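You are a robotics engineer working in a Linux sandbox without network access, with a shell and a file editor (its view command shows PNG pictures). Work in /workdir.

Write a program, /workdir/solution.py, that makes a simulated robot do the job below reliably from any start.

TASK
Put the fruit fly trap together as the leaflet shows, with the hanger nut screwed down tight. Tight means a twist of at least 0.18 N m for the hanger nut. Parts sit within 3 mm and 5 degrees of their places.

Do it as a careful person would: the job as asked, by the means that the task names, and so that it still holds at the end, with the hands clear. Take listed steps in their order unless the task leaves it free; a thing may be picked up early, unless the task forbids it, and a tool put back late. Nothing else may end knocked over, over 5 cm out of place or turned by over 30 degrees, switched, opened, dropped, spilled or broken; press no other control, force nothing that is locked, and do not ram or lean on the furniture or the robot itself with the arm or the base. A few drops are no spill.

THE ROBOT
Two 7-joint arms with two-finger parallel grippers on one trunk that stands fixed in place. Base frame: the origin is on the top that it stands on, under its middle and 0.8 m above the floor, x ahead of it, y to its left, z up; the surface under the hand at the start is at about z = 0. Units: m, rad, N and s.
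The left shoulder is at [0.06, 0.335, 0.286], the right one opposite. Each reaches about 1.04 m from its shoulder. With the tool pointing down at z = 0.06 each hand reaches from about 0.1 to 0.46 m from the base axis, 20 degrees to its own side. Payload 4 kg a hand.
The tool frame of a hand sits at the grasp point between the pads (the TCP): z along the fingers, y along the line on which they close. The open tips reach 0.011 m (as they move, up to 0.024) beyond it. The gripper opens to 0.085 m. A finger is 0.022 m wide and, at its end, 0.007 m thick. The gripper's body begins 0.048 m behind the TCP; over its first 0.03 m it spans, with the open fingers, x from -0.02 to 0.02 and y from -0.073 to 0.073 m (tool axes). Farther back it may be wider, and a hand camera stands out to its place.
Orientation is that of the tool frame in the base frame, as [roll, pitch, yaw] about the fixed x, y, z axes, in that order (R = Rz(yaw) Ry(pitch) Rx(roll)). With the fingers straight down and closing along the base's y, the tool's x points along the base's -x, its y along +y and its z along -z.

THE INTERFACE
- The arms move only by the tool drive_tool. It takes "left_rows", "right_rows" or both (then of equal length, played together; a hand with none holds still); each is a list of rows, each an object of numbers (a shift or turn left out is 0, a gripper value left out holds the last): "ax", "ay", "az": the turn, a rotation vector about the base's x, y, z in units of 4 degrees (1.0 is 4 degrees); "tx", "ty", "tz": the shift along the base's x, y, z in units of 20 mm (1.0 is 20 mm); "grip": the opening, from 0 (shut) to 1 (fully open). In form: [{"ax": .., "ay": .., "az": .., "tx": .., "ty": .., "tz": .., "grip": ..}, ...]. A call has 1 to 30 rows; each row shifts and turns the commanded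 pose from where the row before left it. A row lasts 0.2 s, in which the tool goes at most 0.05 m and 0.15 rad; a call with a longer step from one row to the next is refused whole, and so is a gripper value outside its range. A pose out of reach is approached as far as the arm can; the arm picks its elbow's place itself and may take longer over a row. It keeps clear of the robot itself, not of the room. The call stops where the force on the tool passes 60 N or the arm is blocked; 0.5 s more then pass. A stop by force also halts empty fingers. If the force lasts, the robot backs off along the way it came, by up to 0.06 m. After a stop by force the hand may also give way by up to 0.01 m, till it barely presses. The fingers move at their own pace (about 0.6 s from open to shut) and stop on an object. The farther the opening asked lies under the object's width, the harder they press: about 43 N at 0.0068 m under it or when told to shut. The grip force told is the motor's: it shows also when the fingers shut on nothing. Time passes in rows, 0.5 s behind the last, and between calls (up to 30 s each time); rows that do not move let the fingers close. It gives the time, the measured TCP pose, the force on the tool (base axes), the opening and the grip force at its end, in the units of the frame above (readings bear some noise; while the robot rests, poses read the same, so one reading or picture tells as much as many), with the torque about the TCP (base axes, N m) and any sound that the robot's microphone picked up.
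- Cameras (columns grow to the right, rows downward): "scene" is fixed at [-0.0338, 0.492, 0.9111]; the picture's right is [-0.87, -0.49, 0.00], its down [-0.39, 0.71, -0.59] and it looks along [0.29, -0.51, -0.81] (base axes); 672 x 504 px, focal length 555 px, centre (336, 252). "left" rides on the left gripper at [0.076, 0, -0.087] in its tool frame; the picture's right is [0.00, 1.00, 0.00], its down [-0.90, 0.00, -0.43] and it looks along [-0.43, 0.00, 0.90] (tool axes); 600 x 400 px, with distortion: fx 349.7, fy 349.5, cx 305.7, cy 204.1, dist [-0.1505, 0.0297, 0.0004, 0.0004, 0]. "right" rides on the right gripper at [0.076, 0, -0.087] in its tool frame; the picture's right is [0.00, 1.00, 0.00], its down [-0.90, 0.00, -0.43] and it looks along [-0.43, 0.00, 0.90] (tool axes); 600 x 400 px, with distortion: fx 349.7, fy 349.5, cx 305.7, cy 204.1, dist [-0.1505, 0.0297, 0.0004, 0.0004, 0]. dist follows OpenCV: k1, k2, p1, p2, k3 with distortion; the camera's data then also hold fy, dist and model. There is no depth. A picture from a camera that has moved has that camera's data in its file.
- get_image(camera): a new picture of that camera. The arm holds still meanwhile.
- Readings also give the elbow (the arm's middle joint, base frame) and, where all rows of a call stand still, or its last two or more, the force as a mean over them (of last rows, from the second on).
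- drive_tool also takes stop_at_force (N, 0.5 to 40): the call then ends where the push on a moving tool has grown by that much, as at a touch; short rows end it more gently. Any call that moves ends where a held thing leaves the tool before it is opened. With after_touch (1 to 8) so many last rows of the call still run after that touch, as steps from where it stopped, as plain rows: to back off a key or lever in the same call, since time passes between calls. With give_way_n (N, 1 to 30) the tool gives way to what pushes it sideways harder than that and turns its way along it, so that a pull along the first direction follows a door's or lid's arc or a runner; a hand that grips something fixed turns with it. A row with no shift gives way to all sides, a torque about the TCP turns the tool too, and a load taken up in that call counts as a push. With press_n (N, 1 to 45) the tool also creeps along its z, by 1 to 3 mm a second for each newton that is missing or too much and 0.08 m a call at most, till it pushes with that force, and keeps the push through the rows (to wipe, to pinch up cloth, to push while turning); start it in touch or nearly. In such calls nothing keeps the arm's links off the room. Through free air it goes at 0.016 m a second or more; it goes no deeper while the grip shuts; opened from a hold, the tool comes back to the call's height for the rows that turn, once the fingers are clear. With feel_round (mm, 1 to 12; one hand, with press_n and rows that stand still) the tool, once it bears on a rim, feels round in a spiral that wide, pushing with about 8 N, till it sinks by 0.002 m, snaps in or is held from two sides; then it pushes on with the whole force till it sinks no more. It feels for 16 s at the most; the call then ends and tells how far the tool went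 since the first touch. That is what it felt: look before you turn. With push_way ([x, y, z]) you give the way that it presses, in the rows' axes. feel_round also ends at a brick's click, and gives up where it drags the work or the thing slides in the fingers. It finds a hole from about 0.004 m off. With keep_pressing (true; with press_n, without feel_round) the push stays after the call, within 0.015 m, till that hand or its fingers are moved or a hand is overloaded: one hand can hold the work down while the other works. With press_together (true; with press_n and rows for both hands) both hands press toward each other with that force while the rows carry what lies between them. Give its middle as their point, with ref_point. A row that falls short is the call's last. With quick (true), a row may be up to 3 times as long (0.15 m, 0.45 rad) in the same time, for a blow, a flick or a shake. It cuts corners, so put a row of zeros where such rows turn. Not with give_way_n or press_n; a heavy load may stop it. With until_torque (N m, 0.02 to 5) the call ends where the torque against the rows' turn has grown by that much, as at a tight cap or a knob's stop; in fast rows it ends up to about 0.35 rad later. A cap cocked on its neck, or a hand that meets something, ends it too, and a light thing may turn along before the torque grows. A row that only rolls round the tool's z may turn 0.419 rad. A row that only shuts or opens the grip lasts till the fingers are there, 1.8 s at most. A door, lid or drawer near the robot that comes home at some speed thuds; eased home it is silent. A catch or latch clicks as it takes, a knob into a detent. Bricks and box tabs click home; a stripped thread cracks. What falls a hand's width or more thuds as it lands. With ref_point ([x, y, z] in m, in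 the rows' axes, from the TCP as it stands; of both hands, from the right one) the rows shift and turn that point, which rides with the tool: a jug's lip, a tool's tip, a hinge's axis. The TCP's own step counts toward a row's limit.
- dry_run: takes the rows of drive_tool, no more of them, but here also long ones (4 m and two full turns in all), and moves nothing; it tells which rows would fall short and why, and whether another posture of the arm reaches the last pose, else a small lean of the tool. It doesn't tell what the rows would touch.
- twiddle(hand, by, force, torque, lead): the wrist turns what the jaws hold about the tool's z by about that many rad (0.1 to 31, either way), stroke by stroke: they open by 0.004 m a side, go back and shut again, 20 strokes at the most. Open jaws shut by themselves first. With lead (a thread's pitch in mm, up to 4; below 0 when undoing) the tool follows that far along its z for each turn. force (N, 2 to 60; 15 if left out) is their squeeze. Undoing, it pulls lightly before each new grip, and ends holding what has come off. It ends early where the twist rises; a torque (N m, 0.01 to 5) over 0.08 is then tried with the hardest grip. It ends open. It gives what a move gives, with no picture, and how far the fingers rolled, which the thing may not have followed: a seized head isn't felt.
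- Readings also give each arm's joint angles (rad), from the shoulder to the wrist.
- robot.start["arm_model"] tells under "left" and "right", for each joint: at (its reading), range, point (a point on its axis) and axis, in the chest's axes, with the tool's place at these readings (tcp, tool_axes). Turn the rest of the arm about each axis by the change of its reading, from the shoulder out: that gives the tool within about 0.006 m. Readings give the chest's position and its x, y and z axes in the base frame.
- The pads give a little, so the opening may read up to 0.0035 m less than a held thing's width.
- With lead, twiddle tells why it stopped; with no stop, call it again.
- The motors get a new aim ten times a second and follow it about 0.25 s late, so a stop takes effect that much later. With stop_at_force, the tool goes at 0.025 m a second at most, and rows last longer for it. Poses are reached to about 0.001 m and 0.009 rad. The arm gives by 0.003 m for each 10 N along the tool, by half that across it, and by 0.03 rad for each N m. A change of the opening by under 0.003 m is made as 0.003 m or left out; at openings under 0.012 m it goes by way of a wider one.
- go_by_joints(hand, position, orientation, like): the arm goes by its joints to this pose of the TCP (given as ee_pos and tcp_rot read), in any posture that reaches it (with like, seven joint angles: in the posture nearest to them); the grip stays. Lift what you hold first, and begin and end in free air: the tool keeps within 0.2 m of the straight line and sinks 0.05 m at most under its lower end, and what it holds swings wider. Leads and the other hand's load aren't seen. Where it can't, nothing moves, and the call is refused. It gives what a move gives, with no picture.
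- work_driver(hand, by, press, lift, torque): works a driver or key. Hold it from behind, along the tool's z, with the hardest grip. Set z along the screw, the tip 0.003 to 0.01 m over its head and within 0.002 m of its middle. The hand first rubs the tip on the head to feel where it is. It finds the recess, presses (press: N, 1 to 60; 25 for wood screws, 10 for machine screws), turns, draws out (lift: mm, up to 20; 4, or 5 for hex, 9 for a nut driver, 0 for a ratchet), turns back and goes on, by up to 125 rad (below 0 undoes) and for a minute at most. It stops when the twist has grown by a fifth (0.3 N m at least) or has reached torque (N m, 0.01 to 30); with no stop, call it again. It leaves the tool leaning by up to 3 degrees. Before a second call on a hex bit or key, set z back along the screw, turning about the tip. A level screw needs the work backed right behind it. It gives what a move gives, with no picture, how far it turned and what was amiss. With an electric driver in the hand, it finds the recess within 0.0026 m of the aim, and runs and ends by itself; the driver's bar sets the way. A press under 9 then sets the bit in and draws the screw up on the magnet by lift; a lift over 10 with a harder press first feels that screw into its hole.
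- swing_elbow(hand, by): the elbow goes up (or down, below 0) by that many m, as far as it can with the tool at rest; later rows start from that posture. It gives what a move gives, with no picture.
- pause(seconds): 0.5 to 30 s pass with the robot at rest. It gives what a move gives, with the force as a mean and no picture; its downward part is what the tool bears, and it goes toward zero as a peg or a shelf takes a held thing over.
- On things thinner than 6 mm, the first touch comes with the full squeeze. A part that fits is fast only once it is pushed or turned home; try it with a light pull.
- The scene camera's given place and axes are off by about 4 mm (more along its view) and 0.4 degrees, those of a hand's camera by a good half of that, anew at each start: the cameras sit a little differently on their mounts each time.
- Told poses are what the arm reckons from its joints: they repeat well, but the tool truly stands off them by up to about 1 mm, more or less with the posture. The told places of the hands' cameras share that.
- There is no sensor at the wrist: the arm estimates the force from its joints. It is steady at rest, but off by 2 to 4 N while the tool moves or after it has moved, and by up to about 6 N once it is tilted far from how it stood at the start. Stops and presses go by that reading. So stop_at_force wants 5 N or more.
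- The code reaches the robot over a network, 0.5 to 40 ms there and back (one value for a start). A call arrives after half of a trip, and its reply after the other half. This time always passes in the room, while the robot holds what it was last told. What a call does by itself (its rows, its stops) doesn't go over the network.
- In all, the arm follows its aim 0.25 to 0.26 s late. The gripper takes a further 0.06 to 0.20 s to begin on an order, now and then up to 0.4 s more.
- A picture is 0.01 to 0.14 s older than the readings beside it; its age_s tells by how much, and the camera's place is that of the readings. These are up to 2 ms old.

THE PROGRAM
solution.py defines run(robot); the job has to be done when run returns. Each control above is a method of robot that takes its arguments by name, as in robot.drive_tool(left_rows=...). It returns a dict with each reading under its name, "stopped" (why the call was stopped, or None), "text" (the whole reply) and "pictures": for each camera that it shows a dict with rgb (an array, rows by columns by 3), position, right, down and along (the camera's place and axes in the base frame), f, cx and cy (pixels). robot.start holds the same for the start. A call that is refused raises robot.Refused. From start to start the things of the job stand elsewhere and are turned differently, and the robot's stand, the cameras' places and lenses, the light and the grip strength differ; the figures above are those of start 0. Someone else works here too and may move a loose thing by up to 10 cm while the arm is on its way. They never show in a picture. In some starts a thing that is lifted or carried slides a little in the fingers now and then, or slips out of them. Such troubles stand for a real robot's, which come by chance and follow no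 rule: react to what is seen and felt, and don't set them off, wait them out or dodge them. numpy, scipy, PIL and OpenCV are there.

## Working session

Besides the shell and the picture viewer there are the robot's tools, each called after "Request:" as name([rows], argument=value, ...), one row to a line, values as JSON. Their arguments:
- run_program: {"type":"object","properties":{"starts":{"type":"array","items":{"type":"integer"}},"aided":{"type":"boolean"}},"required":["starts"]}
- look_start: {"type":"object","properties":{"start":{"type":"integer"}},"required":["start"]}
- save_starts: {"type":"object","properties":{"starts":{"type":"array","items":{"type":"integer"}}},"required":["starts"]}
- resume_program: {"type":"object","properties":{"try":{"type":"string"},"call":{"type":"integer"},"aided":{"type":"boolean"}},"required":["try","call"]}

Start 0 reads:
t: 0.0
left_ee_pos: [0.4434, 0.1221, 0.2886]
left_tcp_rot: [-3.14, 0.0, -3.141]
left_contact_force: [0.0, 0.0, 0.0]
left_torque: [0.0, 0.0, 0.0]
left_opening: 0.0853
left_finger_force: 0.1
left_joint angles: [-0.002, 0.415, -0.735, 1.508, 0.283, 1.325, 2.382]
left_elbow: [0.226, 0.337, 0.6721]
right_ee_pos: [0.3668, -0.2768, 0.3271]
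right_tcp_rot: [-3.14, 0.0, 3.141]
right_contact_force: [0.0, 0.0, 0.0]
right_torque: [0.0, 0.0, 0.0]
right_opening: 0.0853
right_finger_force: 0.0
right_joint angles: [2.044, -0.56, 1.25, 1.81, 0.531, 1.534, 2.271]
right_elbow: [0.1681, -0.52, 0.6449]
chest position: [0.0, -0.0001, 0.2858]
chest axes: [[1.0, 0.0, 0.0], [0.0, 1.0, 0.0], [0.0, 0.0, 1.0]]
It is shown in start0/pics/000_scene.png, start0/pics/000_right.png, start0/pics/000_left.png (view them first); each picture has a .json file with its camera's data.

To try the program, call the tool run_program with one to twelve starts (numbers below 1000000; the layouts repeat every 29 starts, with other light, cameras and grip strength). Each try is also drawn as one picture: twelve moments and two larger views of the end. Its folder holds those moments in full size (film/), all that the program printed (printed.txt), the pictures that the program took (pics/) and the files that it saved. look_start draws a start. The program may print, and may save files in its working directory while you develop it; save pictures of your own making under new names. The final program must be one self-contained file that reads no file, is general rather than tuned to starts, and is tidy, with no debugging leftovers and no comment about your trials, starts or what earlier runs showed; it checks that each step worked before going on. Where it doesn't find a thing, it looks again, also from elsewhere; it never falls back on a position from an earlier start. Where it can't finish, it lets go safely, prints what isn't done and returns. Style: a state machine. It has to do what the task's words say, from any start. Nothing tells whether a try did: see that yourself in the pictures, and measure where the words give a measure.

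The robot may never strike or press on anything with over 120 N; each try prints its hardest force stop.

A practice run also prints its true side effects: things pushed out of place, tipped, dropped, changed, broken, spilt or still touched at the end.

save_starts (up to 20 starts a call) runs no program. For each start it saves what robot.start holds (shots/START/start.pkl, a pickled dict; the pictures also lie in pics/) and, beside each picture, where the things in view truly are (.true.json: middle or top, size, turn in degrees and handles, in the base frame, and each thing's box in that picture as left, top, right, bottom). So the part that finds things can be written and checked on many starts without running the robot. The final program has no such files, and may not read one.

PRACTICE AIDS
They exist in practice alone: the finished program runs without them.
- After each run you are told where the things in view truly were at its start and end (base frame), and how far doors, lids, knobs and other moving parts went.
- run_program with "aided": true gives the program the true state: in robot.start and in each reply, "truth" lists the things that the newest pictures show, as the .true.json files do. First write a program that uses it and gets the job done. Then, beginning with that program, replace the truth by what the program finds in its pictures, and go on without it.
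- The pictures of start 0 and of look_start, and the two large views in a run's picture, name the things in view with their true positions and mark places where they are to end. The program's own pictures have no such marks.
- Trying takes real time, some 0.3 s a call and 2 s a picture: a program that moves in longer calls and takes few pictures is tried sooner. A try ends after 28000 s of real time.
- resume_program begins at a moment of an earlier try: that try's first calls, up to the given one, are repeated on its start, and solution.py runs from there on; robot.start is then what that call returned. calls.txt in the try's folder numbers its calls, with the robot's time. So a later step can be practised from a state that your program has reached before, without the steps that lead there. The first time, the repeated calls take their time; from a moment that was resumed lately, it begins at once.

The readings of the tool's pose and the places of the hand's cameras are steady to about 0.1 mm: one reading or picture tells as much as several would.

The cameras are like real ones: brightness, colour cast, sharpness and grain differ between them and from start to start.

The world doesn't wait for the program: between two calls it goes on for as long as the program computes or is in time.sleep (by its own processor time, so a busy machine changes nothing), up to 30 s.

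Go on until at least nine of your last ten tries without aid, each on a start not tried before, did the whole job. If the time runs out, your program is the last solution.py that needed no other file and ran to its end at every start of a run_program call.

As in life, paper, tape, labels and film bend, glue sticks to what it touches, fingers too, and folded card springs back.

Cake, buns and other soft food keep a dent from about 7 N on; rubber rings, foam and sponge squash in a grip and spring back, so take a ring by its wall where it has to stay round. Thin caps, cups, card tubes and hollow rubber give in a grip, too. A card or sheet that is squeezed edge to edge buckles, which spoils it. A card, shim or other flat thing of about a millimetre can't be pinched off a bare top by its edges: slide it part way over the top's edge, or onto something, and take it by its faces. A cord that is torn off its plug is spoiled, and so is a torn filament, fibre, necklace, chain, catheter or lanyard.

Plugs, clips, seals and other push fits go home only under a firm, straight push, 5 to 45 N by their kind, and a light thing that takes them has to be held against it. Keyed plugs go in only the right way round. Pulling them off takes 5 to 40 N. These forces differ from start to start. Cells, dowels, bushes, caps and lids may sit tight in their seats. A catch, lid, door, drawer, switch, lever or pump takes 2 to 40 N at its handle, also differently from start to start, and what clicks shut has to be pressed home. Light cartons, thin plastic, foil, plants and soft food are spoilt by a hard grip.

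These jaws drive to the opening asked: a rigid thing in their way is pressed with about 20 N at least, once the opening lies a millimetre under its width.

```bash
cd /workdir; ls -laR . | head -50; cat start0/pics/*.json; nproc; free -g; python3 -V; pip list 2>/dev/null | head -80
```

```text
.:
total 16
drwxr-xr-x  4 agent agent 4096 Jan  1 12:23 .
drwxr-xr-x 22 root  root  4096 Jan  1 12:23 ..
drwxr-xr-x  2 agent agent 4096 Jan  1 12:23 pics
drwxr-xr-x  3 agent agent 4096 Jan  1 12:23 start0

./pics:
total 8
drwxr-xr-x 2 agent agent 4096 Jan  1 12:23 .
drwxr-xr-x 4 agent agent 4096 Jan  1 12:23 ..

./start0:
total 12
drwxr-xr-x 3 agent agent 4096 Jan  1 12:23 .
drwxr-xr-x 4 agent agent 4096 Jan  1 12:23 ..
drwxr-xr-x 2 agent agent 4096 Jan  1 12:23 pics

./start0/pics:
total 1312
drwxr-xr-x 2 agent agent   4096 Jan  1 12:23 .
drwxr-xr-x 3 agent agent   4096 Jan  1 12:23 ..
-rw-r--r-- 1 agent agent    273 Jan  1  1970 000_left.json
-rw-r--r-- 1 agent agent 368601 Jan  1  1970 000_left.png
-rw-r--r-- 1 agent agent    275 Jan  1  1970 000_right.json
-rw-r--r-- 1 agent agent 342644 Jan  1  1970 000_right.png
-rw-r--r-- 1 agent agent    199 Jan  1  1970 000_scene.json
-rw-r--r-- 1 agent agent 610131 Jan  1  1970 000_scene.png
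{"position": [0.3681, 0.1229, 0.375], "right": [-0.0007, 1.0, -0.0009], "down": [0.9026, 0.001, 0.4307], "along": [0.4307, -0.0005, -0.9026], "f": 349.7, "cx": 305.7, "cy": 204.1, "fy": 349.5, "dist": [-0.1505, 0.0297, 0.0004, 0.0004, 0], "model": "radial", "age_s": 0.107}{"position": [0.2914, -0.2752, 0.4147], "right": [-0.0006, 1.0, -0.0026], "down": [0.9024, 0.0017, 0.4309], "along": [0.4309, -0.002, -0.9024], "f": 349.7, "cx": 305.7, "cy": 204.1, "fy": 349.5, "dist": [-0.1505, 0.0297, 0.0004, 0.0004, 0], "model": "radial", "age_s": 0.098}{"position": [-0.0338, 0.492, 0.9111], "right": [-0.8743, -0.4853, 0.0], "down": [-0.3923, 0.7068, -0.5887], "along": [0.2857, -0.5147, -0.8084], "f": 555.2, "cx": 336.0, "cy": 252.0, "age_s": 0.101}2
               total        used        free      shared  buff/cache   available
Mem:               3           0           3           0           0           3
Swap:              0           0           0
Python 3.13.15
```

View /workdir/start0/pics/000_scene.png

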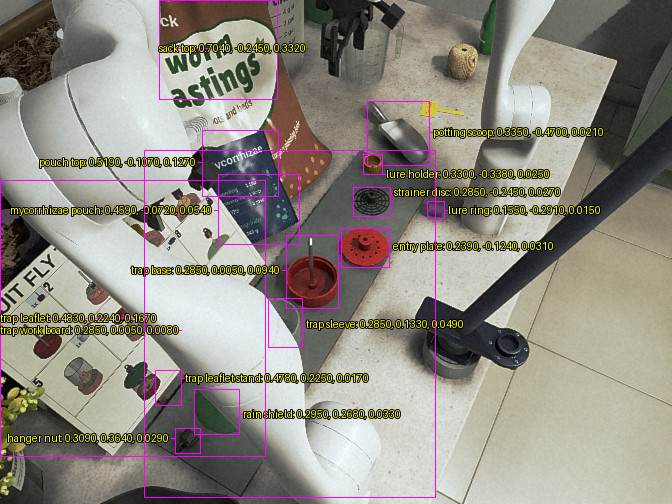

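View /workdir/start0/pics/000_right.png

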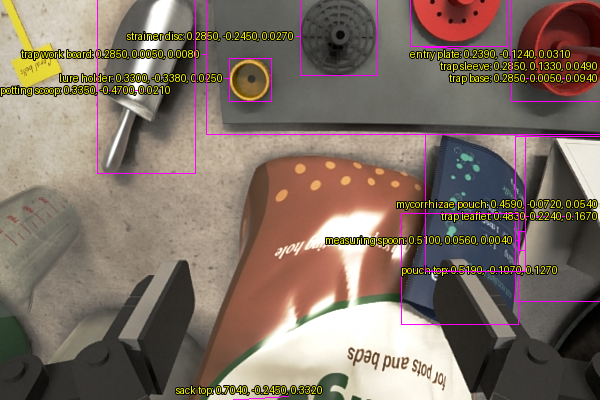

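View /workdir/start0/pics/000_left.png

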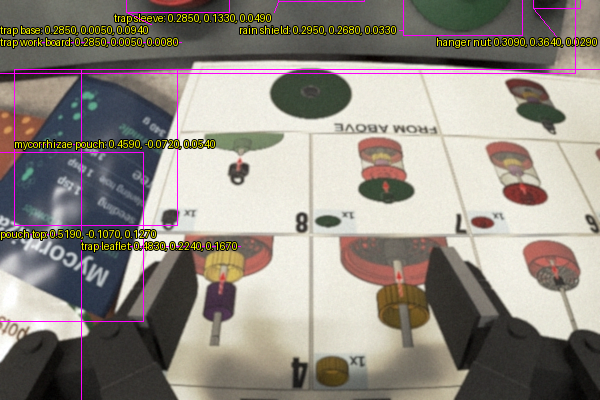

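Request:
save_starts(starts=[0,1,2,3,4,5,6,7,8,9,10,11,12,13,14])

```text
shots/0: start.pkl, pics/000_scene.true.json, pics/000_right.true.json, pics/000_left.true.json
shots/1: start.pkl, pics/000_scene.true.json, pics/000_right.true.json, pics/000_left.true.json
shots/2: start.pkl, pics/000_scene.true.json, pics/000_right.true.json, pics/000_left.true.json
shots/3: start.pkl, pics/000_scene.true.json, pics/000_right.true.json, pics/000_left.true.json
shots/4: start.pkl, pics/000_scene.true.json, pics/000_right.true.json, pics/000_left.true.json
shots/5: start.pkl, pics/000_scene.true.json, pics/000_right.true.json, pics/000_left.true.json
shots/6: start.pkl, pics/000_scene.true.json, pics/000_right.true.json, pics/000_left.true.json
shots/7: start.pkl, pics/000_scene.true.json, pics/000_right.true.json, pics/000_left.true.json
shots/8: start.pkl, pics/000_scene.true.json, pics/000_right.true.json, pics/000_left.true.json
shots/9: start.pkl, pics/000_scene.true.json, pics/000_right.true.json, pics/000_left.true.json
shots/10: start.pkl, pics/000_scene.true.json, pics/000_right.true.json, pics/000_left.true.json
shots/11: start.pkl, pics/000_scene.true.json, pics/000_right.true.json, pics/000_left.true.json
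shots/12: start.pkl, pics/000_scene.true.json, pics/000_right.true.json, pics/000_left.true.json
shots/13: start.pkl, pics/000_scene.true.json, pics/000_right.true.json, pics/000_left.true.json
shots/14: start.pkl, pics/000_scene.true.json, pics/000_right.true.json, pics/000_left.true.json
```

Request:
look_start(start=1)

```text
t: 0.0
left_ee_pos: [0.4442, 0.1183, 0.2643]
left_tcp_rot: [3.141, 0.002, 3.14]
left_contact_force: [0.0, 0.0, 0.0]
left_torque: [0.0, 0.0, 0.0]
left_opening: 0.0853
left_finger_force: 0.0
left_joint angles: [0.136, 0.398, -0.527, 1.56, 0.208, 1.239, 2.447]
left_elbow: [0.22, 0.3149, 0.675]
right_ee_pos: [0.4967, -0.2212, 0.307]
right_tcp_rot: [3.141, 0.002, -3.142]
right_contact_force: [0.0, 0.0, 0.0]
right_torque: [0.0, 0.0, 0.0]
right_opening: 0.0853
right_finger_force: 0.0
right_joint angles: [-0.403, 0.56, -1.101, 1.41, 0.496, 1.468, 2.457]
right_elbow: [0.2571, -0.4239, 0.6451]
chest position: [0.0, 0.0004, 0.2859]
chest axes: [[1.0, -0.0002, 0.0], [0.0002, 1.0, 0.0], [0.0, 0.0, 1.0]]
pictures: runs/002_start1/pics/000_scene.png, runs/002_start1/pics/000_right.png, runs/002_start1/pics/000_left.png
```

```bash
cd /workdir; ls shots/0 shots/0/pics; cat shots/0/pics/000_scene.true.json; echo; python3 -c "
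import pickle
s=pickle.load(open('shots/0/start.pkl','rb'))
for k,v in s.items():
    if k=='pictures':
        for c,p in v.items(): print(c,{a:(b if a!='rgb' else b.shape) for a,b in p.items()})
    else: print(k,':',v)
"; python3 -c "
import numpy, scipy, cv2, PIL; print(numpy.__version__, scipy.__version__, cv2.__version__, PIL.__version__)
import matplotlib"
```

```text
shots/0:
pics
start.pkl

shots/0/pics:
000_left.json
000_left.png
000_left.true.json
000_right.json
000_right.png
000_right.true.json
000_scene.json
000_scene.png
000_scene.true.json
{"time_s": 0.0, "things": [{"name": "strainer disc", "centre": [0.285, -0.245, 0.027], "size": [0.08, 0.08, 0.024], "yaw": -90.0, "tilt": 0, "foot_top_z": [0.015, 0.039], "box": [353, 187, 390, 216]}, {"name": "lure holder", "centre": [0.33, -0.338, 0.025], "size": [0.042, 0.042, 0.02], "yaw": -90.0, "tilt": 0, "foot_top_z": [0.015, 0.035], "box": [363, 154, 382, 174]}, {"name": "lure ring", "centre": [0.155, -0.291, 0.015], "size": [0.03, 0.03, 0.032], "yaw": -73.0, "tilt": 90, "foot_top_z": [-0.005, 0.035], "box": [427, 201, 444, 218]}, {"name": "trap sleeve", "centre": [0.285, 0.133, 0.049], "size": [0.09, 0.09, 0.068], "yaw": -90.0, "tilt": 0, "foot_top_z": [0.015, 0.083], "box": [268, 298, 302, 347]}, {"name": "entry plate", "centre": [0.239, -0.124, 0.031], "size": [0.096, 0.096, 0.032], "yaw": 140.0, "tilt": 0, "foot_top_z": [0.015, 0.047], "box": [341, 228, 389, 267]}, {"name": "rain shield", "centre": [0.295, 0.268, 0.033], "size": [0.116, 0.116, 0.036], "yaw": -90.0, "tilt": 0, "foot_top_z": [0.015, 0.051], "box": [194, 389, 239, 434]}, {"name": "hanger nut", "centre": [0.309, 0.364, 0.029], "size": [0.028, 0.028, 0.037], "yaw": 81.0, "tilt": 90, "foot_top_z": [0.015, 0.043], "box": [175, 428, 200, 453]}, {"name":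 "trap leaflet", "centre": [0.483, 0.224, 0.167], "size": [0.42, 0.193, 0.265], "yaw": -91.0, "tilt": 0, "foot_top_z": [0.034, 0.299], "box": [0, 180, 265, 456]}, {"name": "trap leaflet stand", "centre": [0.478, 0.225, 0.017], "size": [0.22, 0.17, 0.034], "yaw": -90.0, "tilt": 0, "foot_top_z": [0.0, 0.034], "box": [155, 370, 181, 405]}, {"name": "pouch top", "centre": [0.519, -0.107, 0.127], "corners": [[0.587, -0.059, 0.163], [0.526, -0.03, 0.092], [0.454, -0.15, 0.092], [0.508, -0.19, 0.163]], "top_z": 0.176, "box": [202, 130, 278, 196]}, {"name": "measuring spoon", "centre": [0.51, 0.056, 0.004], "size": [0.122, 0.039, 0.019], "yaw": -25.0, "tilt": 10, "foot_top_z": [-0.016, 0.025]}, {"name": "mycorrhizae pouch", "centre": [0.459, -0.072, 0.054], "size": [0.152, 0.052, 0.1], "yaw": -121.0, "tilt": 43, "foot_top_z": [0.0, 0.109], "box": [218, 174, 299, 244]}, {"name": "trap base", "centre": [0.285, 0.005, 0.094], "size": [0.098, 0.098, 0.157], "yaw": -90.0, "tilt": 0, "foot_top_z": [0.015, 0.172], "box": [286, 235, 338, 308]}, {"name": "sack top", "centre": [0.704, -0.245, 0.332], "corners": [[0.768, -0.072, 0.297], [0.695, -0.093, 0.213], [0.603, -0.396, 0.225], [0.764, -0.353, 0.213]], "top_z": 0.477, "box": [159, 0, 277, 99]}, {"name": "trap work board", "centre": [0.285, 0.005, 0.008], "size": [0.76, 0.19, 0.015], "yaw": -90.0, "tilt": 0, "foot_top_z": [0.0, 0.015], "box": [144, 150, 435, 497]}, {"name": "potting scoop", "centre": [0.335, -0.47, 0.021], "size": [0.219, 0.075, 0.041], "yaw": -28.0, "tilt": 0, "foot_top_z": [0.0, 0.041], "handles": [[0.393, -0.5, 0.025]], "box": [367, 101, 429, 165]}]}
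stopped : None
text : t: 0.0
left_ee_pos: [0.4434, 0.1221, 0.2886]
left_tcp_rot: [-3.14, 0.0, -3.141]
left_contact_force: [0.0, 0.0, 0.0]
left_torque: [0.0, 0.0, 0.0]
left_opening: 0.0853
left_finger_force: 0.1
left_joint angles: [-0.002, 0.415, -0.735, 1.508, 0.283, 1.325, 2.382]
left_elbow: [0.226, 0.337, 0.6721]
right_ee_pos: [0.3668, -0.2768, 0.3271]
right_tcp_rot: [-3.14, 0.0, 3.141]
right_contact_force: [0.0, 0.0, 0.0]
right_torque: [0.0, 0.0, 0.0]
right_opening: 0.0853
right_finger_force: 0.0
right_joint angles: [2.044, -0.56, 1.25, 1.81, 0.531, 1.534, 2.271]
right_elbow: [0.1681, -0.52, 0.6449]
chest position: [0.0, -0.0001, 0.2858]
chest axes: [[1.0, 0.0, 0.0], [0.0, 1.0, 0.0], [0.0, 0.0, 1.0]]
t : 0.0
left_ee_pos : [0.4434, 0.1221, 0.2886]
left_tcp_rot : [-3.14, 0.0, -3.141]
left_contact_force : [0.0, 0.0, 0.0]
left_torque : [0.0, 0.0, 0.0]
left_opening : 0.0853
left_finger_force : 0.1
left_joint angles : [-0.002, 0.415, -0.735, 1.508, 0.283, 1.325, 2.382]
left_elbow : [0.226, 0.337, 0.6721]
right_ee_pos : [0.3668, -0.2768, 0.3271]
right_tcp_rot : [-3.14, 0.0, 3.141]
right_contact_force : [0.0, 0.0, 0.0]
right_torque : [0.0, 0.0, 0.0]
right_opening : 0.0853
right_finger_force : 0.0
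right_joint angles : [2.044, -0.56, 1.25, 1.81, 0.531, 1.534, 2.271]
right_elbow : [0.1681, -0.52, 0.6449]
chest position : [0.0, -0.0001, 0.2858]
chest axes : [[1.0, 0.0, 0.0], [0.0, 1.0, 0.0], [0.0, 0.0, 1.0]]
scene {'position': array([-0.0338,  0.492 ,  0.9111]), 'right': array([-0.8743, -0.4853,  0.    ]), 'down': array([-0.3923,  0.7068, -0.5887]), 'along': array([ 0.2857, -0.5147, -0.8084]), 'f': 555.2, 'cx': 336.0, 'cy': 252.0, 'age_s': 0.101, 'rgb': (504, 672, 3)}
right {'position': array([ 0.2914, -0.2752,  0.4147]), 'right': array([-6.0e-04,  1.0e+00, -2.6e-03]), 'down': array([0.9024, 0.0017, 0.4309]), 'along': array([ 0.4309, -0.002 , -0.9024]), 'f': 349.7, 'cx': 305.7, 'cy': 204.1, 'fy': 349.5, 'dist': array([-0.1505,  0.0297,  0.0004,  0.0004,  0.    ]), 'model': 'radial', 'age_s': 0.098, 'rgb': (400, 600, 3)}
left {'position': array([0.3681, 0.1229, 0.375 ]), 'right': array([-7.e-04,  1.e+00, -9.e-04]), 'down': array([0.9026, 0.001 , 0.4307]), 'along': array([ 4.307e-01, -5.000e-04, -9.026e-01]), 'f': 349.7, 'cx': 305.7, 'cy': 204.1, 'fy': 349.5, 'dist': array([-0.1505,  0.0297,  0.0004,  0.0004,  0.    ]), 'model': 'radial', 'age_s': 0.107, 'rgb': (400, 600, 3)}
arm_model : {'left': {'at': [-0.00157, 0.41609, -0.73443, 1.50796, 0.28222, 1.3254, 2.3829], 'range': [[-3.05433, 3.05433], [-2.19911, 2.19911], [-3.05433, 3.05433], [0.03491, 2.53073], [-3.05433, 3.05433], [-2.04204, 2.04204], [-3.05433, 3.05433]], 'point': [[0.06, 0.33, -0.1283], [0.06, 0.3354, 0.0], [0.145, 0.3419, 0.1925], [0.2262, 0.3373, 0.3866], [0.369, 0.1934, 0.3379], [0.4434, 0.1225, 0.3123], [0.4433, 0.1222, 0.1448]], 'axis': [[0.0, 0.0, -1.0], [-0.0016, 1.0, 0.0], [0.4042, 0.0006, 0.9147], [0.6118, 0.7432, -0.2709], [0.704, -0.6677, -0.2421], [0.688, 0.7257, -0.0007], [0.0001, -0.0011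, -1.0]], 'slides': [False, False, False, False, False, False, False], 'tcp': [0.4433, 0.122, 0.0028], 'tool_axes': [[-1.0, 0.0001, -0.0001], [0.0001, 1.0, -0.0011], [0.0001, -0.0011, -1.0]]}, 'right': {'at': [2.04448, -0.56025, 1.24966, 1.80991, 0.53075, 1.53467, 2.2712], 'range': [[-3.05433, 3.05433], [-2.19911, 2.19911], [-3.05433, 3.05433], [0.03491, 2.53073], [-3.05433, 3.05433], [-2.04204, 2.04204], [-3.05433, 3.05433]], 'point': [[0.06, -0.33, -0.1283], [0.0648, -0.3275, 0.0], [0.1215, -0.4241, 0.1782], [0.1683, -0.52, 0.3597], [0.2985, -0.3572, 0.3551], [0.3667, -0.2762, 0.3511], [0.3666, -0.2764, 0.1836]], 'axis': [[0.0, 0.0, 1.0], [-0.8899, -0.4562, 0.0], [-0.2424, 0.4729, -0.8471], [-0.6476, 0.5713, 0.5043], [-0.6445, -0.7637, 0.0376], [-0.7643, 0.6449, -0.0019], [-0.0004, 0.0024, 1.0]], 'slides': [False, False, False, False, False, False, False], 'tcp': [0.3667, -0.2768, 0.0416], 'tool_axes': [[-1.0, 0.0005, -0.0004], [0.0005, 1.0, -0.0024], [0.0004, -0.0024, -1.0]]}}
2.3.5 1.16.1 4.12.0 12.3.0Traceback (most recent call last):
  File "<string>", line 3, in <module>
    import matplotlib
ModuleNotFoundError: No module named 'matplotlib'
```

View /workdir/runs/002_start1/pics/000_scene.png

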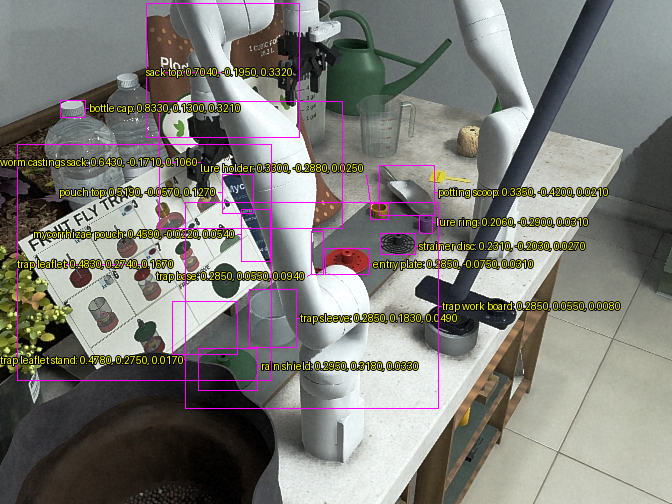

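Request:
save_starts(starts=[15,16,17,18,19,20,21,22,23,24,25,26,27,28])

```text
shots/15: start.pkl, pics/000_scene.true.json, pics/000_right.true.json, pics/000_left.true.json
shots/16: start.pkl, pics/000_scene.true.json, pics/000_right.true.json, pics/000_left.true.json
shots/17: start.pkl, pics/000_scene.true.json, pics/000_right.true.json, pics/000_left.true.json
shots/18: start.pkl, pics/000_scene.true.json, pics/000_right.true.json, pics/000_left.true.json
shots/19: start.pkl, pics/000_scene.true.json, pics/000_right.true.json, pics/000_left.true.json
shots/20: start.pkl, pics/000_scene.true.json, pics/000_right.true.json, pics/000_left.true.json
shots/21: start.pkl, pics/000_scene.true.json, pics/000_right.true.json, pics/000_left.true.json
shots/22: start.pkl, pics/000_scene.true.json, pics/000_right.true.json, pics/000_left.true.json
shots/23: start.pkl, pics/000_scene.true.json, pics/000_right.true.json, pics/000_left.true.json
shots/24: start.pkl, pics/000_scene.true.json, pics/000_right.true.json, pics/000_left.true.json
shots/25: start.pkl, pics/000_scene.true.json, pics/000_right.true.json, pics/000_left.true.json
shots/26: start.pkl, pics/000_scene.true.json, pics/000_right.true.json, pics/000_left.true.json
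shots/27: start.pkl, pics/000_scene.true.json, pics/000_right.true.json, pics/000_left.true.json
shots/28: start.pkl, pics/000_scene.true.json, pics/000_right.true.json, pics/000_left.true.json
```

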